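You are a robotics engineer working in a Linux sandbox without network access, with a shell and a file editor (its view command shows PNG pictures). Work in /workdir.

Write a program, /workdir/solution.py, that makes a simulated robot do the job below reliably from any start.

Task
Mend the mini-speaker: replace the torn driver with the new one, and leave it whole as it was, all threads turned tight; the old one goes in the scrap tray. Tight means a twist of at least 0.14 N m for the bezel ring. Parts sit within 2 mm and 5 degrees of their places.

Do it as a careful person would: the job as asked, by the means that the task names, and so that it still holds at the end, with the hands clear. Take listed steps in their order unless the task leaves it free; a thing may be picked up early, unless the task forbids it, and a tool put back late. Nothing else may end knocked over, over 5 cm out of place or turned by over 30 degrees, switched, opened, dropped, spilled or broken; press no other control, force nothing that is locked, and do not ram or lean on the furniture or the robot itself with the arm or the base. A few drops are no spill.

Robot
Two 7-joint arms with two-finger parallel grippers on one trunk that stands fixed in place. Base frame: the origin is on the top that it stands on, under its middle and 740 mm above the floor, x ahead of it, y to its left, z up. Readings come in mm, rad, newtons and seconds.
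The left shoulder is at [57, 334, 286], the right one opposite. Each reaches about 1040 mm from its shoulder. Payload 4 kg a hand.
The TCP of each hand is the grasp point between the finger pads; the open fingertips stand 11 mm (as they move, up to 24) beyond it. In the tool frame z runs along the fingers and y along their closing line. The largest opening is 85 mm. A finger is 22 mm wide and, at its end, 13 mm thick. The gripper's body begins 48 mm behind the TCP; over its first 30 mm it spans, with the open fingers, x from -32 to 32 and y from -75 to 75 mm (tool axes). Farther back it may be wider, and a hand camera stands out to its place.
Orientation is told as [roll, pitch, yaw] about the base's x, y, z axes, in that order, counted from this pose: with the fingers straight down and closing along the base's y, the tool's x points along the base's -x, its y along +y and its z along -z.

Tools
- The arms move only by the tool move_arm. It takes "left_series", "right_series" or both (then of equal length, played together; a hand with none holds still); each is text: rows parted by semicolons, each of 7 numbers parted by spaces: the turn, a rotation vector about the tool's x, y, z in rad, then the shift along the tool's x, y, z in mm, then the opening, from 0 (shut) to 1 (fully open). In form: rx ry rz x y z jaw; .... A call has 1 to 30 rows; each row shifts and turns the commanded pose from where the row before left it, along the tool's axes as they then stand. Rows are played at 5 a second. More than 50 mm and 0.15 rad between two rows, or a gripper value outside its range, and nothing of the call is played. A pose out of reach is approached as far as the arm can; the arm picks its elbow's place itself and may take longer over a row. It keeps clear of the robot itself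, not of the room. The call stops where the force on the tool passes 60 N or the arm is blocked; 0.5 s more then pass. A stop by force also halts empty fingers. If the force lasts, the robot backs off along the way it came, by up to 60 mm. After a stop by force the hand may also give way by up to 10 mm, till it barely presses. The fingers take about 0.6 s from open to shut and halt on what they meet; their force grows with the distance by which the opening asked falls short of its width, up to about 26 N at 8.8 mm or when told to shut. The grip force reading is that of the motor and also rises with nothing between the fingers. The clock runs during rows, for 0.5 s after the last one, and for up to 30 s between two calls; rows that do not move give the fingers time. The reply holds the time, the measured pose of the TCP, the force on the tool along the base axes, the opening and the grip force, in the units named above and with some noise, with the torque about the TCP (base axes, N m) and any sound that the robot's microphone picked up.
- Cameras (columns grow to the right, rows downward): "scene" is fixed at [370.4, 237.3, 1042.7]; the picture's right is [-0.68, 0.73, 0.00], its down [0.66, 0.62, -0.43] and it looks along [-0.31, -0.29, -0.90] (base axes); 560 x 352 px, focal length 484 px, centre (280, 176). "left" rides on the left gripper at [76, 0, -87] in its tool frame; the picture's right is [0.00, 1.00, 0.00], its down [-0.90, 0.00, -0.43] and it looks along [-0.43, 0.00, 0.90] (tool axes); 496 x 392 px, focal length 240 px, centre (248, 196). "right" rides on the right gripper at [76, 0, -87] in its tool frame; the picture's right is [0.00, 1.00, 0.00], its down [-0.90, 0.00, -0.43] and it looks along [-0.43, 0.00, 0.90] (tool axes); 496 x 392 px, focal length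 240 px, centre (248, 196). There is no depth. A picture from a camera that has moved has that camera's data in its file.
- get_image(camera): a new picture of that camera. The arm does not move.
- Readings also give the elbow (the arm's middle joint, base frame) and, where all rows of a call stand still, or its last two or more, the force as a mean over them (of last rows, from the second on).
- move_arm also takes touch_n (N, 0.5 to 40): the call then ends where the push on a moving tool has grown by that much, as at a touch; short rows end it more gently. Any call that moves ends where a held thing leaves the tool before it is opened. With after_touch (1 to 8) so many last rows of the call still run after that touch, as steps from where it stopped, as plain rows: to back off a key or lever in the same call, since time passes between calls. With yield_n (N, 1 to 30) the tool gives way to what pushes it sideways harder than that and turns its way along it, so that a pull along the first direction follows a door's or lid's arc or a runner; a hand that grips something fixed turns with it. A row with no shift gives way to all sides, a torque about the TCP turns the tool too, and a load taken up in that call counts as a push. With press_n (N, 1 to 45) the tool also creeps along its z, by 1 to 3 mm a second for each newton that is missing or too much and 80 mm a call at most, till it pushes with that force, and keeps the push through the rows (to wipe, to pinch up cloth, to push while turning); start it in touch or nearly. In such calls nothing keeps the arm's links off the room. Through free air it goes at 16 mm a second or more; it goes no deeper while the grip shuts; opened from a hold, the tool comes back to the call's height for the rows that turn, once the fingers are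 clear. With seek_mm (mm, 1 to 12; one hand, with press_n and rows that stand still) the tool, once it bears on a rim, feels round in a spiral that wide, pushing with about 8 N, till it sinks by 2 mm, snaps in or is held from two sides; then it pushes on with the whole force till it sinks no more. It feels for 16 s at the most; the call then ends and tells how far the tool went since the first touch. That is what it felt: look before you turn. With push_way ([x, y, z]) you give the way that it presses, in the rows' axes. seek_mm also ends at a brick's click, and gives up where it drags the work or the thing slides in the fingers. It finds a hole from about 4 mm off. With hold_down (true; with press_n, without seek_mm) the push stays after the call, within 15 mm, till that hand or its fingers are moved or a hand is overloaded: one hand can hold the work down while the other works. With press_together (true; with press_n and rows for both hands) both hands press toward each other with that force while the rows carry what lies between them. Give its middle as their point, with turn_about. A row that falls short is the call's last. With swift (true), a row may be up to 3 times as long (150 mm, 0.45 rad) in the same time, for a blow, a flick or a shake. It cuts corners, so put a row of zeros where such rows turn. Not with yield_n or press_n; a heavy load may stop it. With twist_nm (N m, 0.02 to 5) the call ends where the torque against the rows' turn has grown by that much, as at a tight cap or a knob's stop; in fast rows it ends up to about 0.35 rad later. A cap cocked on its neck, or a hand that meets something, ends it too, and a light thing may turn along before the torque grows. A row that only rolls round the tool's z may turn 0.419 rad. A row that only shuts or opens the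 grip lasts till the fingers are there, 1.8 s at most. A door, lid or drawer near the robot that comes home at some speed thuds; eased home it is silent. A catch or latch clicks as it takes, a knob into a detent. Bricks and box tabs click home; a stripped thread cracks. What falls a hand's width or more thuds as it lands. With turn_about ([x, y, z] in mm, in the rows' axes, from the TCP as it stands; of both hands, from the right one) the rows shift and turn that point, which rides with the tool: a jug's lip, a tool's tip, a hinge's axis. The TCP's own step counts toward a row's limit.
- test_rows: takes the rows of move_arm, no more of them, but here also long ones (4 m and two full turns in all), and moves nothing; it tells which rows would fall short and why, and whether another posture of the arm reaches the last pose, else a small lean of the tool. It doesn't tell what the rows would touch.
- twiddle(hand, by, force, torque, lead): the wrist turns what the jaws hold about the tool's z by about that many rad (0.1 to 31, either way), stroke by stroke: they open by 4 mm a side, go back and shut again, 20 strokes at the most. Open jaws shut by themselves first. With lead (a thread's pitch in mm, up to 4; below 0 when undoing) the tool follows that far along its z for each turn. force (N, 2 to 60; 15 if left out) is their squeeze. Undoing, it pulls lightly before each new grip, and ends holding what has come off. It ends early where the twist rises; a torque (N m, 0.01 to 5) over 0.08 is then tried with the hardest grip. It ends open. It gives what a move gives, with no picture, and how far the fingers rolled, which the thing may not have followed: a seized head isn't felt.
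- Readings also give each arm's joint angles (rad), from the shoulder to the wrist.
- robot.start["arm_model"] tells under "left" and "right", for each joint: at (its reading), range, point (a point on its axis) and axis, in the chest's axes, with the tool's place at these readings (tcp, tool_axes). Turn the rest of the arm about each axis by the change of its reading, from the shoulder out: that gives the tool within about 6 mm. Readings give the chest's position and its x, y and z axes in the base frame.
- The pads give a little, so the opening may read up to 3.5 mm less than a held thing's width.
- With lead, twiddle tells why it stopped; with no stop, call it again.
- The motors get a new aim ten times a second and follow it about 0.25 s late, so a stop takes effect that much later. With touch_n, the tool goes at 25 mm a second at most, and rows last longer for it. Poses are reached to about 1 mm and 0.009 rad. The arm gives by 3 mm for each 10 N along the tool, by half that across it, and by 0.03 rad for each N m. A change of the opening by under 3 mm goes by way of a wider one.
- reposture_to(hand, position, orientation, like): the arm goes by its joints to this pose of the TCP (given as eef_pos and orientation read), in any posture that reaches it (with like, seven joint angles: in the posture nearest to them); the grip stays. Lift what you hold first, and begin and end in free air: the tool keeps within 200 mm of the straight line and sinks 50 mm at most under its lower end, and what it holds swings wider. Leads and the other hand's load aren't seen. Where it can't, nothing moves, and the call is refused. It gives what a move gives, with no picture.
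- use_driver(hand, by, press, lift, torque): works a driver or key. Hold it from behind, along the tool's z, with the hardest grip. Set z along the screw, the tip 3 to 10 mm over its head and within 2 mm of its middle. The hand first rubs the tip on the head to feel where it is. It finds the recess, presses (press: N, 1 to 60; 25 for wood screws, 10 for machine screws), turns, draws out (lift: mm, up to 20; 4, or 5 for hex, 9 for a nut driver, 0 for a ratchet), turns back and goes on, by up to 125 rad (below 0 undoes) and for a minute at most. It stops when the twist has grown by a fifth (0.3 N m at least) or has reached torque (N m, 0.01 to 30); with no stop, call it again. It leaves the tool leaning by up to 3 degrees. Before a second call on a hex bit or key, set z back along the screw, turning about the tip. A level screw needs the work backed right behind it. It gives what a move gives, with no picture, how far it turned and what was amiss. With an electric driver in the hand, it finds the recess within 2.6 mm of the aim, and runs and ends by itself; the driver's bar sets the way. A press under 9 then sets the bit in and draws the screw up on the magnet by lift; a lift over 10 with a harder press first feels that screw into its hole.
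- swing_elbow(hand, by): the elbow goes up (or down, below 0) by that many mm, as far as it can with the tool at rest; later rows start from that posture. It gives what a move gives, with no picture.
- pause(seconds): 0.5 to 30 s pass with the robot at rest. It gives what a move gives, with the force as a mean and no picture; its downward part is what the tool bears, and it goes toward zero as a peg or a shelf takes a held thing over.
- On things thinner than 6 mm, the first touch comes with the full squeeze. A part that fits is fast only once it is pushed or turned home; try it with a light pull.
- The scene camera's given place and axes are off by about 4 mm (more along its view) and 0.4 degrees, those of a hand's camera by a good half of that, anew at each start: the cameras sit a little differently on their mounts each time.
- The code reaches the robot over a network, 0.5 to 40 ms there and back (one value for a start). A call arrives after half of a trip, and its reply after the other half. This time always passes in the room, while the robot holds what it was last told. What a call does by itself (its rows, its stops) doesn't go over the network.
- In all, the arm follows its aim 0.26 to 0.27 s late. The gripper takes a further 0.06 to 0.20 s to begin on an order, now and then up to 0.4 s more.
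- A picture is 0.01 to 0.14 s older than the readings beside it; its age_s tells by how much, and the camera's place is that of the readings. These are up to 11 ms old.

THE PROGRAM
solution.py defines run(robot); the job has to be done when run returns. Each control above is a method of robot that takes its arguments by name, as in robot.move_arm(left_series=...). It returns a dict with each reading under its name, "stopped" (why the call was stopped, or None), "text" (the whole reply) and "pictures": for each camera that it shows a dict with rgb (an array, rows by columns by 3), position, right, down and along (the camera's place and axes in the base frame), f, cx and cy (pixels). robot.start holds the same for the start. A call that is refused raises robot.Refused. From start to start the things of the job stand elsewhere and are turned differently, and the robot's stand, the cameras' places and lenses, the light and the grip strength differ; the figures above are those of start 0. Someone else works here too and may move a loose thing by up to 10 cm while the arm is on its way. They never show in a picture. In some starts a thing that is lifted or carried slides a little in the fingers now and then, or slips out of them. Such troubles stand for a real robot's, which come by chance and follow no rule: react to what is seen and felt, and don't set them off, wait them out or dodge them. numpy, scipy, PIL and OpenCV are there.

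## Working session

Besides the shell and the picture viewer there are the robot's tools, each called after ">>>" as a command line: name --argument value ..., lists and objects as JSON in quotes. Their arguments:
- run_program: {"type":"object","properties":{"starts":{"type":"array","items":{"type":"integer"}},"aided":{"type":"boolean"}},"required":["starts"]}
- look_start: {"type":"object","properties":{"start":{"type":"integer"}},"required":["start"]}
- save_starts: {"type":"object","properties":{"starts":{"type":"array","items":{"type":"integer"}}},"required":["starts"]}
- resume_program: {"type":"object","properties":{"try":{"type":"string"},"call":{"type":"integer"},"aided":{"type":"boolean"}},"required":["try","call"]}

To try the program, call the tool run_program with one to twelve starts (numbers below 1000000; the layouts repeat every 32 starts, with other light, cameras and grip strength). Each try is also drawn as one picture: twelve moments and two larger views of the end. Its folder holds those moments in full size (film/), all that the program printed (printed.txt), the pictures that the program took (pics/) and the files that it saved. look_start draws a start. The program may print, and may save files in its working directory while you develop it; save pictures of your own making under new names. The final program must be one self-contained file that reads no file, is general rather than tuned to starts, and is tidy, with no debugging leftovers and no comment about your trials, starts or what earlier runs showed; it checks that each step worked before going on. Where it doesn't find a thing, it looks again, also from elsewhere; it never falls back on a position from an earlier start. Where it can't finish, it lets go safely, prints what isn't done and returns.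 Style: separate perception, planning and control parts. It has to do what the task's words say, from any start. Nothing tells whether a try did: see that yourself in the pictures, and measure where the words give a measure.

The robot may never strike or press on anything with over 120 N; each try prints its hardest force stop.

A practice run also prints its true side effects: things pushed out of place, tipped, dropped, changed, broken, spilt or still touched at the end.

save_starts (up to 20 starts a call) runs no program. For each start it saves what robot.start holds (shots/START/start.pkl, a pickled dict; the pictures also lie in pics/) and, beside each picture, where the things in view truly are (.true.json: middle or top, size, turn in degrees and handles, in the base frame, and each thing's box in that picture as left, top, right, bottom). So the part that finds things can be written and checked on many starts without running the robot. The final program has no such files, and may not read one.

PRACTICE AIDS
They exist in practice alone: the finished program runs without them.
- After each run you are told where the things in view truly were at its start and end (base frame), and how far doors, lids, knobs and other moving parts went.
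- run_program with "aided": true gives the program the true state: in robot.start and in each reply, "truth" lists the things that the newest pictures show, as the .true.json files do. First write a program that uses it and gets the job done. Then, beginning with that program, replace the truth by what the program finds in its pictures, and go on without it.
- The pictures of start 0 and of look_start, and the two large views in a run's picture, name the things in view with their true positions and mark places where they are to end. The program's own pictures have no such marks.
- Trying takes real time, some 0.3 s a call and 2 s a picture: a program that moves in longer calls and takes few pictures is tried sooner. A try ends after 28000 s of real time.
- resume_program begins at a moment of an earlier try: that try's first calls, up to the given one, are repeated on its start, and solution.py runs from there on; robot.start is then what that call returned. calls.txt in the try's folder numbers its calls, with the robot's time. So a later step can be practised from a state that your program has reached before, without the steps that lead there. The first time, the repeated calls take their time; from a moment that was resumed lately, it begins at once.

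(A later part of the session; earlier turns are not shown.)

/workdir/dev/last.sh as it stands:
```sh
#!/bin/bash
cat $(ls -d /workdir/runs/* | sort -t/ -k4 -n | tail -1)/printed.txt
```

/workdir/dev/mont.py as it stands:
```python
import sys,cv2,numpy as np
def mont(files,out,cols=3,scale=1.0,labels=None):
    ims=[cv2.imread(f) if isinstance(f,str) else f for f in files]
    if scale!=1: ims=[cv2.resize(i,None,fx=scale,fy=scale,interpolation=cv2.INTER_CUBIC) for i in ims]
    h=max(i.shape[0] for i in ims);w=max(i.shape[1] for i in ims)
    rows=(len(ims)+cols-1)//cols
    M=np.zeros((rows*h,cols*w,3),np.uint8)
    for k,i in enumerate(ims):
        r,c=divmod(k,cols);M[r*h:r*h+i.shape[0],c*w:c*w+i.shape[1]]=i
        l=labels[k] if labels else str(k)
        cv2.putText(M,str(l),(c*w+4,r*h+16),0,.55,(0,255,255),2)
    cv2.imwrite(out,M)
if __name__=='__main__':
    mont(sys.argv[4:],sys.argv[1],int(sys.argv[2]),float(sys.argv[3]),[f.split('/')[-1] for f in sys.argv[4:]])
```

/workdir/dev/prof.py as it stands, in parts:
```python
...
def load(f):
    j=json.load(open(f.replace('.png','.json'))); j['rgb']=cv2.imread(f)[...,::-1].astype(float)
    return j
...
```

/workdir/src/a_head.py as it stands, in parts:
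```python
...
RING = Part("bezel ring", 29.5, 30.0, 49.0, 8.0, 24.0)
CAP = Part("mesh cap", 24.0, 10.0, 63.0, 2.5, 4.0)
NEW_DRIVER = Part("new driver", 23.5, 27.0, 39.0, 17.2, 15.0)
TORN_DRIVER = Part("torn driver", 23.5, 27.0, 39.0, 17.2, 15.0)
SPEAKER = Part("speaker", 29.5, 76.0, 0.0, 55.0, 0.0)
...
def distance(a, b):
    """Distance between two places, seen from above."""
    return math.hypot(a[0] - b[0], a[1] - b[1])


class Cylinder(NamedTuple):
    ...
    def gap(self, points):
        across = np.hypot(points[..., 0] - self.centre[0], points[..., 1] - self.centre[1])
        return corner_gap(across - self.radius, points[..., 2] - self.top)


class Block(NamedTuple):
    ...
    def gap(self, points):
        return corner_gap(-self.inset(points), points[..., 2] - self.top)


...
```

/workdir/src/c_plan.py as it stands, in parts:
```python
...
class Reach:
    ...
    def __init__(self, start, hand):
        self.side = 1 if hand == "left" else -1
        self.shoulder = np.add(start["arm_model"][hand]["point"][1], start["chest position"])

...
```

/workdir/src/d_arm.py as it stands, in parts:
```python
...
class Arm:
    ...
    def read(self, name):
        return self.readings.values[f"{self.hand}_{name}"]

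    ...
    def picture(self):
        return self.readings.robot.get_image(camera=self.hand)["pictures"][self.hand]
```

```bash
cd /workdir; cat > src/b_see.py <<'E'


# =============================================================================
# Perception
# =============================================================================

TABLE_COLOUR = np.array([0.845, 1.0, 0.865], np.float32)
FULL_CONTRAST = {"light": 0.16, "green": 0.04, "teal": 0.10}


def colour_cues(rgb):
    """Brightness, and how much greener and bluer than grey each pixel is."""
    red, green, blue = np.moveaxis(rgb, -1, 0)
    return {"light": (red + green + blue) / 3, "green": green - (red + blue) / 2,
            "teal": blue - red}


def balanced(rgb):
    """The picture scaled so that the table, its greenest large surface, has its known colour."""
    rgb = np.asarray(rgb, np.float32)
    small = cv2.blur(rgb, (5, 5))[::4, ::4]
    cues = colour_cues(small)
    green = cues["green"] / (cues["light"] + 1)
    plain = (cues["light"] > 25) & (np.abs(cues["teal"]) < 0.3 * cues["light"]) & (green < 0.35)
    if plain.sum() < 50:
        return rgb / 128
    table = plain & (green > np.percentile(green[plain], 90) - 0.04)
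    return rgb * TABLE_COLOUR / np.median(small[table], axis=0)


def colour_classes(rgb):
    """For each colour of the job, a picture of where it shows."""
    rgb = cv2.GaussianBlur(rgb, (0, 0), 0.8)
    cues = colour_cues(rgb)
    light = cues["light"]
    green, teal = cues["green"] / (light + 0.04), cues["teal"] / (light + 0.04)
    red = rgb[..., 0] > 1.75 * np.maximum(rgb[..., 1], rgb[..., 2]) + 0.05
    return {"table": (green > 0.085) & (green < 0.3) & (np.abs(teal) < 0.16) & (light > 0.2),
            "dark": (light < 0.62) & (green < 0.11) & (np.abs(teal) < 0.2),
            "metal": (light > 0.4) & (green < 0.1) & (np.abs(teal) < 0.15),
            "teal": teal > 0.2,
            "brown": (teal < -0.2) & (green < 0.1) & ~red,
            "red": red}


class Camera(NamedTuple):
    position: np.ndarray
    axes: np.ndarray    # rows: right, down, along
    focal: float
    centre: np.ndarray

    def project(self, points):
        local = (points - self.position) @ self.axes.T
        return self.centre + self.focal * local[..., :2] / np.maximum(local[..., 2:], 1.0)

    def remounted(self, error):
        """The camera shifted (3 values) and turned (3 values) along its own axes."""
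        turn = Rotation.from_rotvec(error[3:]).as_matrix()
        return self._replace(position=self.position + error[:3] @ self.axes,
                             axes=turn.T @ self.axes)

    def in_frame(self, origin, axes):
        """The same camera, told in another frame."""
        return self._replace(position=(self.position - origin) @ axes, axes=self.axes @ axes)


def camera_of(picture):
    return Camera(np.array(picture["position"], float),
                  np.array([picture[key] for key in ("right", "down", "along")], float),
                  picture["f"], np.array([picture["cx"], picture["cy"]]) - 0.5)


class View:
    """A picture with its camera, its colour cues and what the hand hides in it."""

    def __init__(self, rgb, camera):
        rgb = balanced(rgb)
        self.camera = camera
        self.cues = colour_cues(cv2.GaussianBlur(rgb, (0, 0), 0.6))
        self.classes = colour_classes(rgb)
        self.clear = np.ones(rgb.shape[:2], np.uint8)

    def hide(self, points):
        """Marks the outline of a convex thing as hiding the picture."""
        pixels = np.clip(self.camera.project(points), -4000, 4000).round().astype(np.int32)
        outline = cv2.convexHull(pixels)
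        cv2.fillConvexPoly(self.clear, outline, 0)
        cv2.polylines(self.clear, [outline], True, 0, 5)

    def lookup(self, layer, pixels):
        """The layer's values at the nearest pixels; zero outside the picture."""
        columns, rows = np.moveaxis(np.rint(pixels).astype(int), -1, 0)
        inside = (rows >= 3) & (columns >= 3) & (rows < layer.shape[0] - 3) \
            & (columns < layer.shape[1] - 3)
        return layer[rows * inside, columns * inside] * inside

    def sample(self, cue, pixels):
        return ndimage.map_coordinates(self.cues[cue], [pixels[..., 1], pixels[..., 0]],
                                       order=1, mode="nearest")

    def sees(self, points, solids=()):
        """Which points are in the picture, with neither the hand nor a solid before them."""
        seen = self.lookup(self.clear, self.camera.project(points)) > 0
        if solids:
            shares = np.linspace(0.0, 1.0, 28)[1:].reshape(-1, *[1] * points.ndim) ** 1.5
            rays = points + shares * (self.camera.position - points)
            for solid in solids:
                seen &= solid.gap(rays).min(axis=0) > 1.0
        return seen


class Rim(NamedTuple):
    """A circular edge of a part. Going outward in the picture, its cue rises or falls."""
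    radius: float
    height: float
    cue: str
    rise: int
    side: int = 0        # it shows all round (0), only facing the camera (1) or only behind (-1)
    sharp: bool = True   # exact enough to measure by


class Band(NamedTuple):
    """A circle on a part's surface that has one colour."""
    radius: float
    height: float
    colour: str
    side: int = 0


class Shape(NamedTuple):
    """How a round thing looks. Its blinds are cylinders (radius, foot, top) that hide marks."""
    rims: tuple
    bands: tuple
    blinds: tuple = ()


DRIVER_RIMS = (Rim(19.0, 26.5, "light", 1), Rim(23.5, 24.0, "green", 1, -1, sharp=False))
SHAPES = {
    RING: Shape((Rim(19.7, 30.0, "green", -1), Rim(28.9, 30.0, "green", 1)),
                (Band(22.5, 30.0, "metal"), Band(26.5, 30.0, "metal"))),
    CAP: Shape((Rim(23.7, 10.0, "light", 1, -1), Rim(23.7, 0.0, "light", 1, 1)),
               (Band(3.0, 10.0, "dark"), Band(12.0, 10.0, "dark"), Band(21.5, 10.0, "dark"))),
    NEW_DRIVER: Shape(DRIVER_RIMS + (Rim(4.8, 25.0, "light", -1, sharp=False),),
                      (Band(10.0, 25.0, "dark"), Band(15.0, 26.0, "dark"))),
    TORN_DRIVER: Shape(DRIVER_RIMS[:1] + (Rim(23.5, 24.0, "teal", 1, -1, sharp=False),),
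                       (Band(3.0, 25.0, "brown"), Band(21.5, 25.0, "brown"))),
    SPEAKER: Shape((Rim(19.7, 76.0, "light", 1), Rim(28.9, 76.0, "green", 1),
                    Rim(29.5, 45.5, "teal", 1, 1, sharp=False)),
                   (Band(8.0, 74.0, "dark"), Band(14.0, 74.0, "dark"), Band(24.5, 76.0, "metal"),
                    Band(29.5, 30.0, "teal", 1))),
}
# The speaker without its ring, whatever else is on it.
OPEN_BODY = Shape((Rim(29.5, 46.0, "teal", -1), Rim(25.0, 46.0, "teal", 1, 1)),
                  (Band(27.3, 46.0, "teal"),),
                  ((25.0, 46.0, 54.0), (24.0, 54.0, 73.0)))


def mark_points(mark, shape, feet, eye, count):
    """Points of a rim or band for each foot place, and which of them the shape itself shows."""
    angles = np.linspace(0, 2 * math.pi, count, endpoint=False)
    outward = np.stack([np.cos(angles), np.sin(angles), np.zeros(count)], axis=1)
    offsets = mark.radius * outward + [0, 0, mark.height]
    points = feet[..., None, :] + offsets
    sight = eye - points
    slope = sight[..., :2] / np.maximum(sight[..., 2:], 1.0)
    facing = (slope * outward[:, :2]).sum(axis=-1)
    shown = {0: np.ones_like(facing, bool), 1: facing > 0.08, -1: facing < 0.0}[mark.side]
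    for radius, foot, top in shape.blinds:
        if mark.radius > radius + 0.5:
            nearest = -mark.radius * facing / ((slope ** 2).sum(axis=-1) + 1e-9)
            climb = np.clip(nearest, foot - mark.height, top - mark.height)
            passing = np.linalg.norm(offsets[:, :2] + climb[..., None] * slope, axis=-1)
            shown &= passing > radius + 1.2
    return points, outward, shown


def shares_of(values, shown):
    """Mean of the values that are shown, and a weight that falls where few are."""
    count = shown.sum(axis=-1)
    return (values * shown).sum(axis=-1) / np.maximum(count, 1), \
        np.minimum(count / shown.shape[-1] / 0.3, 1.0)


def weighted_mean(shares):
    values, weights = np.array(shares).swapaxes(0, 1)
    return (values * weights).sum(axis=0) / np.maximum(weights.sum(axis=0), 0.6 * len(shares))


def band_shares(view, shape, feet, solids=()):
    shares = []
    for band in shape.bands:
        points, _, shown = mark_points(band, shape, feet, view.camera.position, 14)
        right = view.lookup(view.classes[band.colour], view.camera.project(points))
        shares.append(shares_of(right, shown & view.sees(points, solids)))
    return shares


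def rim_shares(view, shape, feet, reach):
    """How well the contrast across each rim fits, judged from reach inside and outside it."""
    shares = []
    for rim in shape.rims:
        points, outward, shown = mark_points(rim, shape, feet, view.camera.position, 24)
        inner, outer = (view.camera.project(points + way * reach * outward) for way in (-1, 1))
        light = view.sample("light", inner) + view.sample("light", outer) + 0.1
        contrast = rim.rise * (view.sample(rim.cue, outer) - view.sample(rim.cue, inner)) / light
        shares.append(shares_of(np.clip(contrast / FULL_CONTRAST[rim.cue], -1, 1),
                                shown & view.sees(points)))
    return shares


class Trace(NamedTuple):
    """Where the points of a rim were found in a picture."""
    offsets: np.ndarray   # the points, from the part's foot
    pixels: np.ndarray
    normals: np.ndarray
    looked_for: float     # share of the rim that was in sight
    found: float          # share of the rim that was found

    def misses(self, camera, foot, turn=np.eye(3)):
        pixels = camera.project(foot + self.offsets @ turn.T)
        return ((pixels - self.pixels) * self.normals).sum(axis=1)


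def trace_rim(view, shape, rim, foot, reach, solids=(), turn=np.eye(3)):
    """Looks across a rim, reach pixels to either side, for the edge that it makes."""
    count = 72
    camera = view.camera.in_frame(foot, turn)
    offsets, outward, shown = mark_points(rim, shape, np.zeros(3), camera.position, count)
    shown &= view.sees(foot + offsets @ turn.T, solids)
    pixels = camera.project(offsets)
    along = np.roll(pixels, -1, axis=0) - np.roll(pixels, 1, axis=0)
    along /= np.linalg.norm(along, axis=1, keepdims=True) + 1e-9
    normals = along[:, ::-1] * [1, -1]
    normals *= np.sign(((camera.project(offsets + outward) - pixels) * normals).sum())

    across = np.arange(-reach - 1.5, reach + 1.6, 0.5)
    grid = pixels[:, None, None] + across[:, None, None] * normals[:, None, None] \
        + np.array([-1.0, 0.0, 1.0])[:, None] * along[:, None, None]
    profile = view.sample(rim.cue, grid).mean(axis=2)
    light = 2 * view.sample("light", grid).mean(axis=(1, 2)) + 0.1
    slope = rim.rise * (profile[:, 4:] - profile[:, :-4])
    peak = slope[:, 1:-1].argmax(axis=1) + 1
    before, top, after = (slope[np.arange(count), peak + step] for step in (-1, 0, 1))
    found = shown & (top >= np.maximum(before, after)) \
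        & (top / light > 0.3 * FULL_CONTRAST[rim.cue])
    shift = across[peak + 2] + 0.25 * (after - before) / np.maximum(2 * top - before - after, 1e-6)
    return Trace(offsets[found], (pixels + shift[:, None] * normals)[found], normals[found],
                 shown.mean(), found.mean())


def robust_fit(misses, start, spread):
    """The values near start (give or take spread) for which the misses, in pixels, are least."""
    values, spread = np.array(start, float), np.array(spread, float)
    for _ in range(6):
        now = misses(values)
        slopes = np.stack([(misses(values + step) - now) / 1e-3
                           for step in 1e-3 * np.diag(spread)], axis=1)
        weights = 1.0 / (1.0 + (now / 0.5) ** 2)
        normal = slopes.T @ (slopes * weights[:, None]) + np.eye(len(values))
        pull = slopes.T @ (weights * now) + (values - start) / spread
        values = values - spread * np.linalg.solve(normal, pull)
    return values


class Sighting(NamedTuple):
    foot: np.ndarray
    quality: float   # 1 where every mark of the shape is seen in its place


def fit_quality(view, shape, foot, solids=(), turn=np.eye(3)):
    traces = [trace_rim(view, shape, rim, foot, 1.0 if rim.sharp else 2.0, solids, turn)
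              for rim in shape.rims]
    rims = [(t.found / max(t.looked_for, 1e-3), min(t.looked_for / 0.3, 1.0)) for t in traces]
    return float(min(weighted_mean(rims),
                     0.2 + weighted_mean(band_shares(view, shape, foot, solids))))


def measure(view, shape, foot, solids=(), height_spread=0.05):
    """Fits a shape that is known to be within a few pixels of this foot place."""
    height = foot[2]
    for reach in (3.5, 2.0, 1.5):
        traces = [trace_rim(view, shape, rim, foot, reach, solids)
                  for rim in shape.rims if rim.sharp]
        foot = robust_fit(
            lambda place: np.concatenate([t.misses(view.camera, place) for t in traces]),
            [foot[0], foot[1], height], [10.0, 10.0, height_spread])
    return Sighting(foot, fit_quality(view, shape, foot, solids))


def grid_around(centre, span, step):
    ticks = [np.arange(-half, half + step / 2, step) for half in np.broadcast_to(span, 2)]
    return np.stack(np.meshgrid(*ticks, indexing="ij"), axis=-1) + centre[:2]


def search(view, shape, centre, span, height=0.0, solids=(), height_spread=0.05):
    """Sightings of a shape within span of a place, the best first."""
    places = grid_around(centre, span, 2.5).reshape(-1, 2)
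    feet = np.column_stack([places, np.full(len(places), height)])
    colour = weighted_mean(band_shares(view, shape, feet))
    likely = np.argsort(-colour)[:4000]
    feet = feet[likely]
    score = colour[likely] + 2 * weighted_mean(rim_shares(view, shape, feet, 2.0))
    sightings = []
    while len(sightings) < 4 and score.max() > 1.0:
        foot = feet[score.argmax()]
        score[np.linalg.norm(feet - foot, axis=1) < 12] = 0
        sightings.append(measure(view, shape, foot, solids, height_spread))
    return sorted(sightings, key=lambda sighting: -sighting.quality)
E
cat > dev/vis.py <<'E'
import sys,json,cv2,numpy as np,pickle,time,importlib
sys.path.insert(0,'/workdir/dev'); sys.path.insert(0,'/workdir')
from mont import mont
import types
S=types.ModuleType('S'); sys.modules['S']=S
import glob
exec(compile(''.join(open(f).read() for f in sorted(glob.glob('/workdir/src/[a-e]_*.py'))),'src','exec'),S.__dict__)
np.set_printoptions(precision=2,suppress=True,linewidth=200)
def loadpic(f):
    j=json.load(open(f.replace('.png','.json'))); j['rgb']=cv2.imread(f)[...,::-1].copy(); return j
def draw(rgb,view,shape,foot,scale=3,half=66,turn=np.eye(3),solids=(),gamma=.7):
    im=cv2.resize((255*(rgb[...,::-1]/255.)**gamma).astype('uint8'),None,fx=scale,fy=scale,interpolation=cv2.INTER_CUBIC)
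    im[cv2.resize(view.clear,None,fx=scale,fy=scale,interpolation=0)==0]//=np.array([1,2,2],'uint8')
    for rim in shape.rims:
        t=S.trace_rim(view,shape,rim,foot,1.5,solids,turn)
        for p in view.camera.project(foot+t.offsets@turn.T): cv2.circle(im,tuple(((p+.5)*scale).astype(int)),1,(0,255,255),-1)
        for p in t.pixels: cv2.circle(im,tuple(((p+.5)*scale).astype(int)),1,(0,0,255),-1)
    c=((view.camera.project(foot+turn@[0,0,shape.rims[0].height])+.5)*scale).astype(int); h=half*scale
    im=cv2.copyMakeBorder(im,h,h,h,h,0); c=np.clip(c,0,[496*scale,392*scale])
    return im[c[1]:c[1]+2*h,c[0]:c[0]+2*h]
E
cat > dev/e1.py <<'E'
from vis import *
ims=[];lab=[]
for s in(0,6,10):
    L=pickle.load(open(f'runs/019_start{s}/log.pkl','rb'))
    for k,l in enumerate(L):
        T={t['name']:t for t in l['truth']}; p=l['pic']; v=S.View(p['rgb'],S.camera_of(p)); o=[]
        for part,n in((S.SPEAKER,'mini-speaker body'),(S.NEW_DRIVER,'new driver'),(S.RING,None),(S.CAP,None),(S.TORN_DRIVER,None)):
            t0=time.time(); r=S.search(v,S.SHAPES[part],np.array([130,0.]),(180,300),solids=S.ROBOT_BODY)
            c=np.array(T[n]['centre']) if n in T else None
            o.append(part.name[:4]+' '+' '.join('%.2f%s'%(x.quality,'*%.1f'%S.distance(x.foot,c) if c is not None and S.distance(x.foot,c)<8 else '') for x in r[:2]))
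            if n and r and k in(0,1,3,6): ims.append(draw(p['rgb'],v,S.SHAPES[part],r[0].foot,solids=S.ROBOT_BODY)); lab.append(f'{s} {k} %.2f'%r[0].quality)
        print(s,k,l['tag'],' | '.join(o),'%.1fs'%(time.time()-t0))
mont(ims[:20],'dev/m1.png',5,1,lab)
E
python3 dev/e1.py
```

```text
0 0 survey spea 0.95*2.8 | new  1.00*1.6 0.43 | beze 0.47 0.26 | mesh 0.67 0.57 | torn 0.38 0.38 0.5s
0 1 survey spea 0.95*2.1 0.23*6.1 | new  0.89*3.9 0.25 | beze 0.37 0.24 | mesh 0.64 0.53 | torn 0.38 0.38 0.5s
0 2 speaker spea 0.89*1.7 0.16 | new  0.96*2.0 0.33 | beze 0.19 0.17 | mesh 0.51 0.35 | torn 0.25 0.07 0.5s
0 3 speaker spea 0.91*2.2 0.10 | new  0.94*1.2 0.44 | beze 0.09 0.06 | mesh 0.72 0.62 | torn 0.27 0.4s
0 4 speaker spea 0.93*2.2 0.64 | new  0.94*1.9 0.49 | beze 0.08 0.03 | mesh 0.32 0.30 | torn 0.27 0.22 0.5s
0 5 speaker spea 0.96*1.7 0.16 | new  0.93*2.1 0.52 | beze 0.08 0.06 | mesh 0.59 0.56 | torn 0.29 0.12 0.5s
0 6 speaker spea 0.98*2.0 0.32 | new  0.97*0.9 0.45 | beze 0.20 0.13 | mesh 0.62 0.20 | torn 0.42 0.20 0.5s
0 7 new spea 0.87*1.9 0.16 | new  0.91*2.0 0.44 | beze 0.29 0.21 | mesh 0.52 0.49 | torn 0.20 0.20 0.5s
0 8 new spea 0.71*1.9 0.23 | new  0.92*2.0 0.44 | beze 0.40 0.11 | mesh 0.69 0.57 | torn 0.20 0.00 0.7s
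6 0 survey spea 0.89*0.8 0.18 | new  1.00*2.0 0.36 | beze 0.28 0.21 | mesh 0.68 0.67 | torn 0.41 0.41 0.5s
6 1 survey spea 0.86*0.6 0.32 | new  1.00*1.9 0.46 | beze 0.25 0.25 | mesh 0.66 0.55 | torn 0.45 0.34 0.7s
6 2 speaker spea 0.44*2.1 0.08 | new  0.55*5.9 0.44 | beze 0.26 0.11 | mesh 0.53 0.41 | torn 0.25 0.20 0.7s
6 3 speaker spea 0.41*2.2 0.25 | new  0.55 0.40 | beze 0.27 0.24 | mesh 0.80 0.60 | torn 0.27 0.00 0.7s
6 4 speaker spea 0.57*2.9 0.29 | new  0.48 0.31 | beze 0.31 0.18 | mesh 0.56 0.41 | torn 0.38 0.6s
6 5 speaker spea 0.51*3.2 0.27 | new  0.78 0.49 | beze 0.32 0.19 | mesh 0.72 0.58 | torn 0.38 0.26 0.6s
6 6 speaker spea 0.63*2.7 0.30 | new  0.32 0.27 | beze 0.26 0.22 | mesh 0.96 0.33 | torn 0.38 0.31 0.5s
6 7 new spea 0.14 0.13 | new  0.76*3.3 0.25 | beze 0.19 0.11 | mesh 0.43 0.28 | torn  0.5s
6 8 new spea 0.21 0.20 | new  0.57 0.46*1.8 | beze 0.23 0.15 | mesh 0.47 0.46 | torn 0.00 0.5s
10 0 survey spea 0.90*1.9 0.21 | new  1.00*1.7 0.25 | beze 0.32 0.26 | mesh 0.61 0.50 | torn 0.49 0.41 0.5s
10 1 survey spea 0.90*1.6 0.26 | new  1.00*1.2 0.41 | beze 0.28 0.25 | mesh 0.50 0.20 | torn 0.34 0.34 0.5s
10 2 speaker spea 0.98*0.6 0.25 | new  1.00*1.6 0.31 | beze 0.27 0.16 | mesh 0.53 0.49 | torn  0.5s
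10 3 speaker spea 1.00*0.7 0.24 | new  0.96*0.4 0.44 | beze 0.40 0.18 | mesh 0.55 0.39 | torn  0.4s
10 4 speaker spea 0.94*1.5 0.21 | new  0.43 0.32 | beze 0.30 0.23 | mesh 0.49 0.47 | torn 0.20 0.15 0.5s
10 5 speaker spea 0.95*1.7 0.15 | new  0.88*2.4 0.00 | beze 0.56 0.49 | mesh 0.57 0.00 | torn  0.5s
10 6 speaker spea 0.96*1.2 0.29 | new  0.97*1.6 0.28 | beze 0.22 0.12 | mesh 0.70 0.41 | torn 0.33 0.4s
10 7 new spea 0.92*1.7 0.15 | new  0.92*1.6 0.30 | beze 0.34 0.16 | mesh 0.42 0.38 | torn 0.10 0.5s
10 8 new spea 0.87*1.7 0.29 | new  0.87*2.4 0.25 | beze  | mesh 0.43 0.42 | torn 0.29 0.6s
```

View /workdir/dev/m1.png

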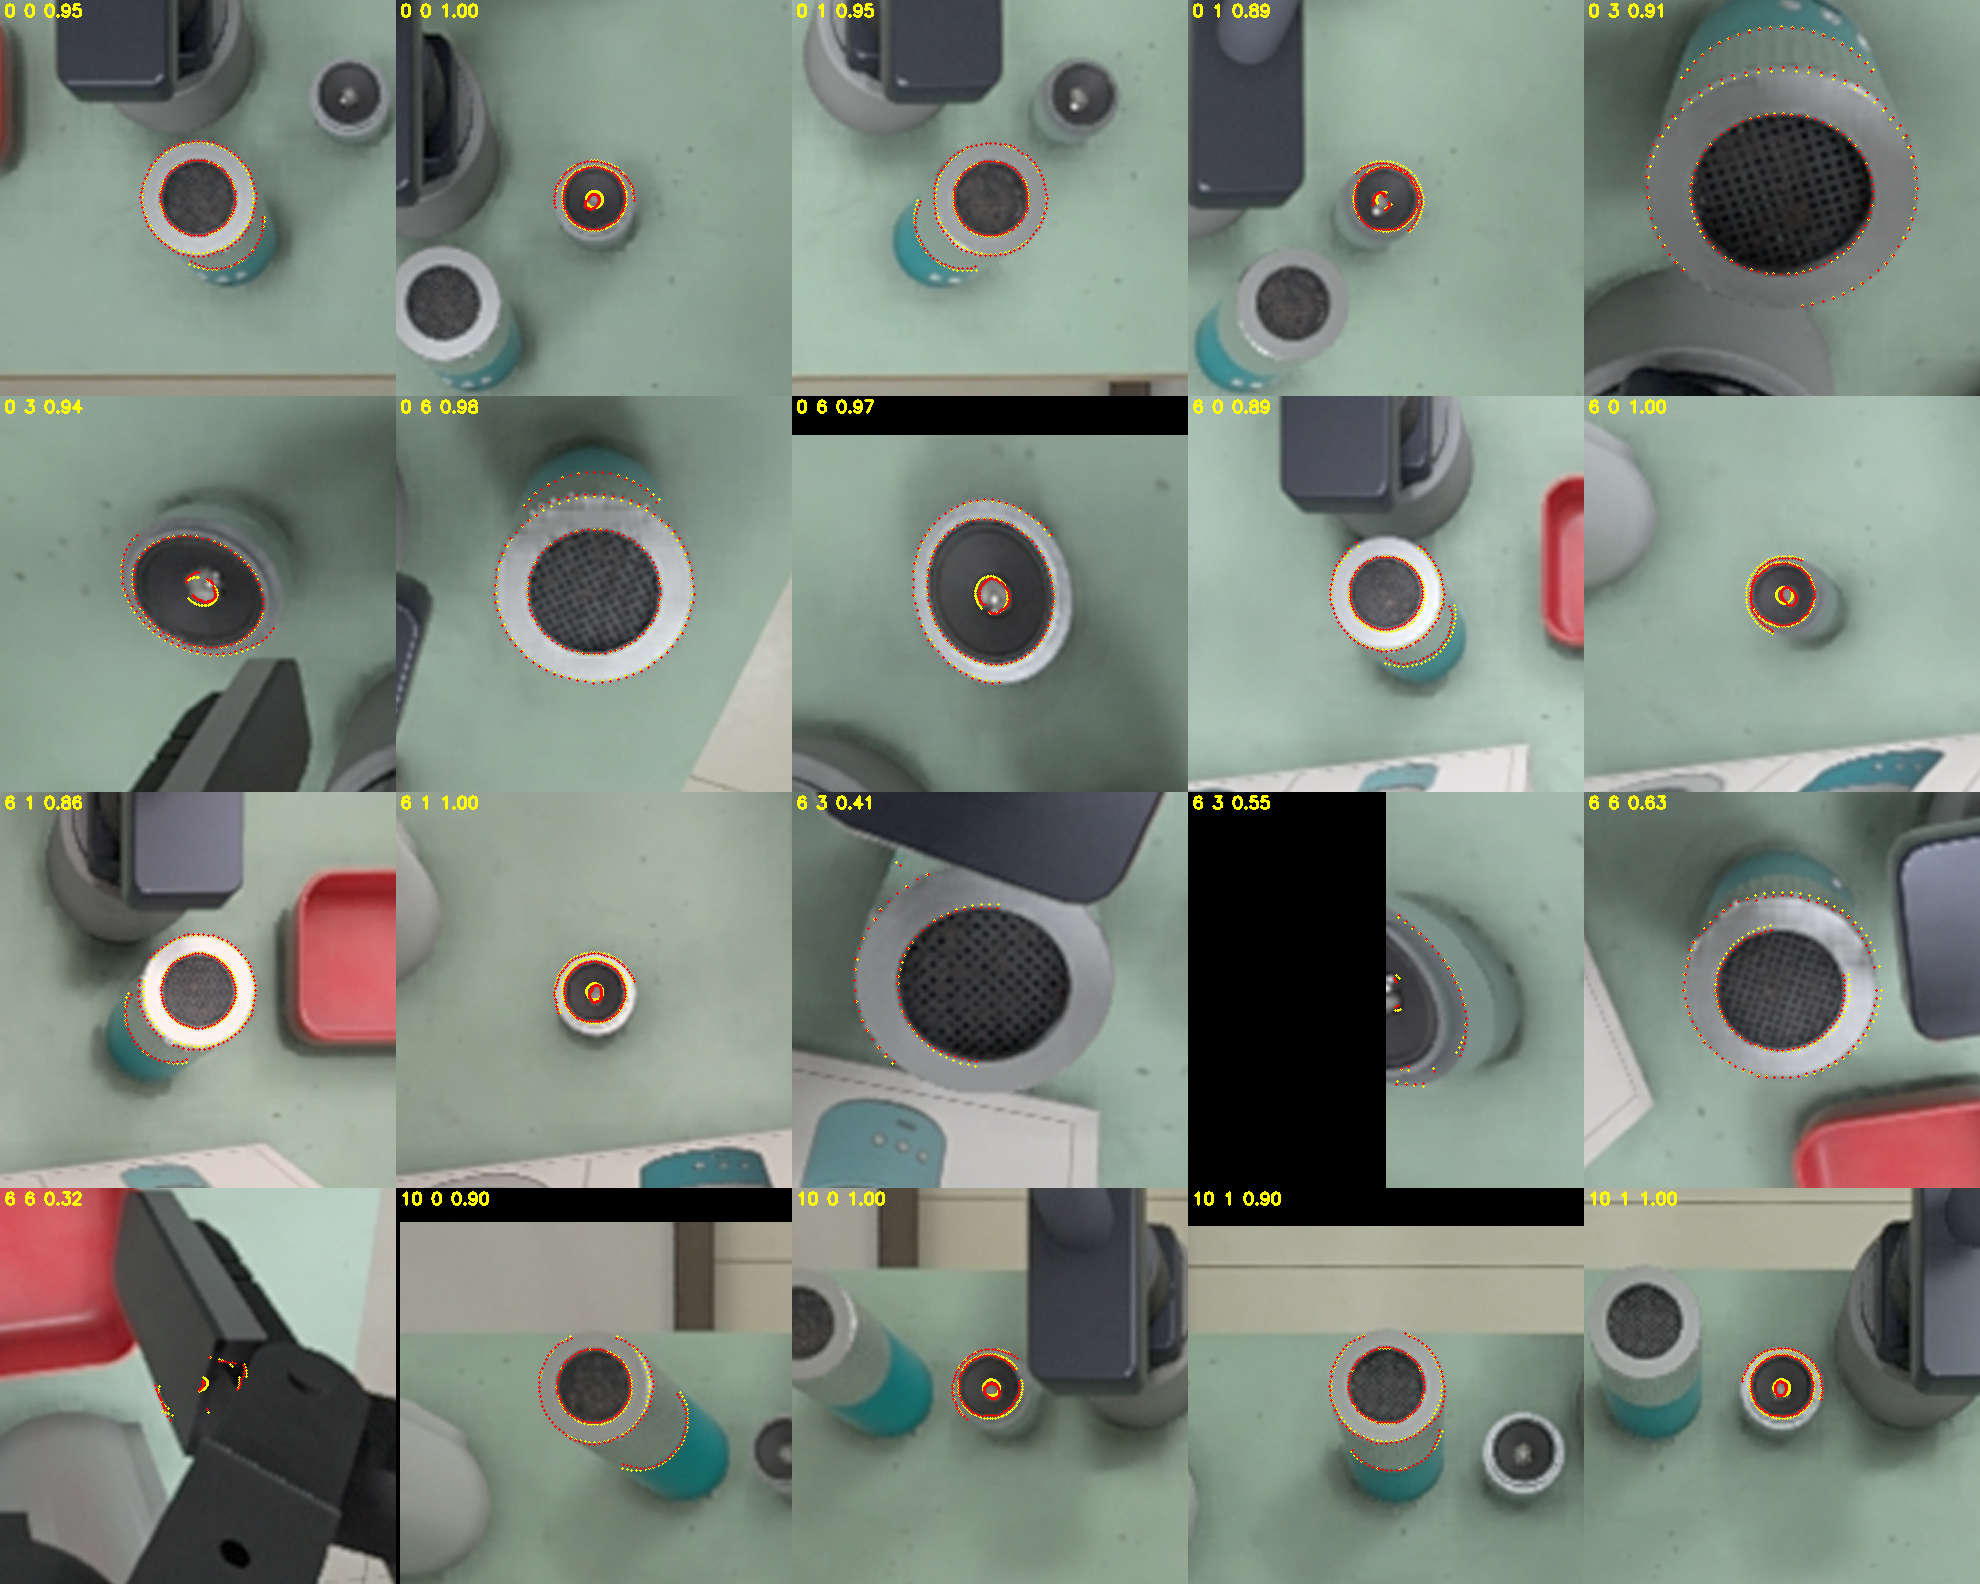

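```bash
cd /workdir; cat > dev/e2.py <<'E'
from vis import *
from scipy.optimize import least_squares
D=[]  # (start idx, camera, what, rim idx, trace)
starts=(0,6,10); init=[]
for i,s in enumerate(starts):
    L=pickle.load(open(f'runs/019_start{s}/log.pkl','rb')); hand=L[-1]['hand']
    T={t['name']:t for l in L for t in l['truth']}
    C={S.SPEAKER:np.array(T['bezel ring']['centre'][:2]),S.NEW_DRIVER:np.array(T['new driver']['centre'][:2])}
    init.append(np.r_[np.zeros(6),C[S.SPEAKER],C[S.NEW_DRIVER]])
    for l in L:
        if l['hand']!=hand: continue
        p=l['pic']; v=S.View(p['rgb'],S.camera_of(p))
        for j,part in enumerate(C):
            r=S.search(v,S.SHAPES[part],C[part],10,solids=S.ROBOT_BODY,height_spread=5)
            if r and r[0].quality>0.75:
                for k,rim in enumerate(S.SHAPES[part].rims):
                    if rim.sharp: D.append((i,v.camera,j,k,S.trace_rim(v,S.SHAPES[part],rim,r[0].foot,1.5,S.ROBOT_BODY),l['tag']))
G0=np.array([19.7,76,28.9,76,19,26.5])
def res(x,sep=False):
    out=[]; G=x[-6:]
    for i,cam,j,k,t,tag in D:
        q=x[10*i:10*i+10]; c=cam.remounted(q[:6]*[1,1,1,.002,.002,.002]); g=G[4*j+2*k:][:2]
        u=t.offsets[:,:2]/np.linalg.norm(t.offsets[:,:2],axis=1)[:,None]
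        P=np.c_[q[6+2*j:8+2*j]+u*g[0],np.full(len(u),g[1])]
        out.append(((c.project(P)-t.pixels)*t.normals).sum(1))
    if sep: return out
    return np.concatenate(out+[x[10*i:10*i+6]/3 for i in range(3)]+[[(G[1]-76)*100]])
r=least_squares(res,np.r_[np.concatenate(init),G0],loss='cauchy',f_scale=.5)
print(r.x[:-6].reshape(-1,10),r.x[-6:]); print(np.array(init)[:,6:])
for d,o in zip(D,res(r.x,True)):
    n=d[4].normals; A=np.c_[n,np.ones(len(n))]; c=np.linalg.lstsq(A,o,rcond=None)[0]
    print(d[0],d[5],d[2],d[3],len(o),'sd %.2f'%o.std(),c)
E
python3 dev/e2.py
```

```text
[[  -2.18    0.05    0.56   -1.4     1.1     2.91  116.25   34.12   37.97  109.91]
 [   1.8     1.49   -7.86   -1.04    1.     -2.08  109.12   16.81  116.49 -184.09]
 [  -0.92   -0.53   -1.1     0.26    0.47   -2.03   28.34 -160.44   37.    -84.68]] [19.66 76.   29.42 75.29 18.61 27.44]
[[ 116.   34.   38.  110.]
 [ 109.   17.  116. -184.]
 [  29. -160.   38.  -84.]]
0 survey 0 0 72 sd 0.07 [0.05 0.01 0.2 ]
0 survey 0 1 72 sd 0.18 [ 0.12 -0.11 -0.04]
0 survey 1 0 72 sd 0.27 [-0.31  0.11  0.07]
0 speaker 0 0 72 sd 0.17 [ 0.13 -0.1   0.03]
0 speaker 0 1 66 sd 0.32 [ 0.07 -0.09 -0.19]
0 speaker 1 0 72 sd 0.32 [ 0.08 -0.29 -0.03]
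0 speaker 0 0 72 sd 0.33 [-0.18  0.17  0.12]
0 speaker 0 1 61 sd 0.30 [-0.21  0.13  0.  ]
0 speaker 1 0 72 sd 0.15 [-0.12  0.04 -0.01]
0 speaker 0 0 72 sd 0.21 [-0.05  0.26  0.02]
0 speaker 0 1 64 sd 0.28 [0.03 0.18 0.02]
0 speaker 1 0 72 sd 0.10 [ 0.05  0.07 -0.18]
0 speaker 0 0 72 sd 0.13 [ 0.06 -0.09  0.05]
0 speaker 0 1 72 sd 0.27 [ 0.19 -0.11  0.05]
0 speaker 1 0 72 sd 0.18 [ 0.18 -0.14 -0.05]
0 speaker 0 0 72 sd 0.11 [ 0.11 -0.01  0.1 ]
0 speaker 0 1 72 sd 0.28 [ 0.04 -0.21 -0.08]
0 speaker 1 0 72 sd 0.12 [ 0.1  -0.    0.05]
0 new 0 0 36 sd 0.12 [-0.15  0.08 -0.42]
0 new 0 1 31 sd 0.40 [-0.52  0.01  0.31]
0 new 1 0 72 sd 0.24 [-0.12  0.27 -0.12]
0 new 0 0 52 sd 0.19 [-0.36 -0.07 -0.08]
0 new 0 1 30 sd 0.52 [-0.17 -0.08  0.56]
0 new 1 0 72 sd 0.16 [-0.17  0.05 -0.06]
1 survey 0 0 72 sd 0.07 [-0.01  0.02  0.27]
1 survey 0 1 60 sd 0.32 [-0.19  0.15 -0.57]
1 survey 1 0 72 sd 0.27 [ 0.28 -0.04  0.07]
1 speaker 0 0 65 sd 0.13 [-0.1  -0.09  0.02]
1 speaker 0 1 42 sd 0.34 [-0.1  -0.22 -0.2 ]
1 speaker 1 0 72 sd 0.20 [-0.22 -0.   -0.12]
1 speaker 0 0 72 sd 0.15 [0.02 0.04 0.08]
1 speaker 0 1 44 sd 0.35 [-0.05 -0.18  0.05]
1 speaker 0 0 72 sd 0.12 [0.05 0.09 0.06]
1 speaker 0 1 72 sd 0.27 [ 0.17 -0.02 -0.03]
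1 speaker 0 0 72 sd 0.21 [0.09 0.05 0.07]
1 speaker 0 1 65 sd 0.40 [ 0.06 -0.01 -0.14]
1 speaker 1 0 72 sd 0.14 [ 0.06 -0.08 -0.13]
1 speaker 0 0 72 sd 0.18 [-0.12  0.19  0.11]
1 speaker 0 1 72 sd 0.38 [-0.13  0.24 -0.21]
1 new 1 0 72 sd 0.12 [ 0.04 -0.13 -0.08]
1 new 1 0 72 sd 0.12 [ 0.08 -0.02 -0.07]
2 survey 0 0 72 sd 0.07 [0.05 0.06 0.26]
2 survey 0 1 63 sd 0.38 [-0.21 -0.04 -0.11]
2 survey 1 0 72 sd 0.12 [-0.04 -0.01  0.34]
2 speaker 0 0 72 sd 0.31 [-0.3  -0.04  0.18]
2 speaker 0 1 72 sd 0.37 [-0.41 -0.01 -0.08]
2 speaker 1 0 72 sd 0.13 [-0.02 -0.09  0.06]
2 speaker 0 0 72 sd 0.30 [0.3  0.18 0.19]
2 speaker 0 1 72 sd 0.27 [-0.03  0.24 -0.08]
2 speaker 1 0 72 sd 0.38 [0.38 0.31 0.27]
2 speaker 0 0 72 sd 0.16 [ 0.01 -0.17  0.07]
2 speaker 0 1 62 sd 0.43 [-0.07 -0.5  -0.09]
2 speaker 1 0 57 sd 0.24 [ 0.13 -0.09  0.31]
2 speaker 0 0 72 sd 0.16 [-0.02 -0.07  0.03]
2 speaker 0 1 63 sd 0.22 [-0.08 -0.   -0.07]
2 speaker 1 0 72 sd 0.24 [ 0.27 -0.06  0.07]
2 speaker 0 0 72 sd 0.10 [0.02 0.08 0.22]
2 speaker 0 1 65 sd 0.29 [-0.01  0.04 -0.08]
2 speaker 1 0 72 sd 0.19 [0.15 0.06 0.35]
2 new 0 0 72 sd 0.47 [ 0.21  0.28 -0.21]
2 new 0 1 55 sd 0.48 [-0.26 -0.33  0.33]
2 new 1 0 72 sd 0.14 [-0.04  0.03 -0.02]
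2 new 0 0 71 sd 0.21 [-0.07 -0.05 -0.28]
2 new 0 1 55 sd 0.34 [ 0.24 -0.05  0.17]
2 new 1 0 72 sd 0.18 [ 0.07 -0.02  0.09]
```

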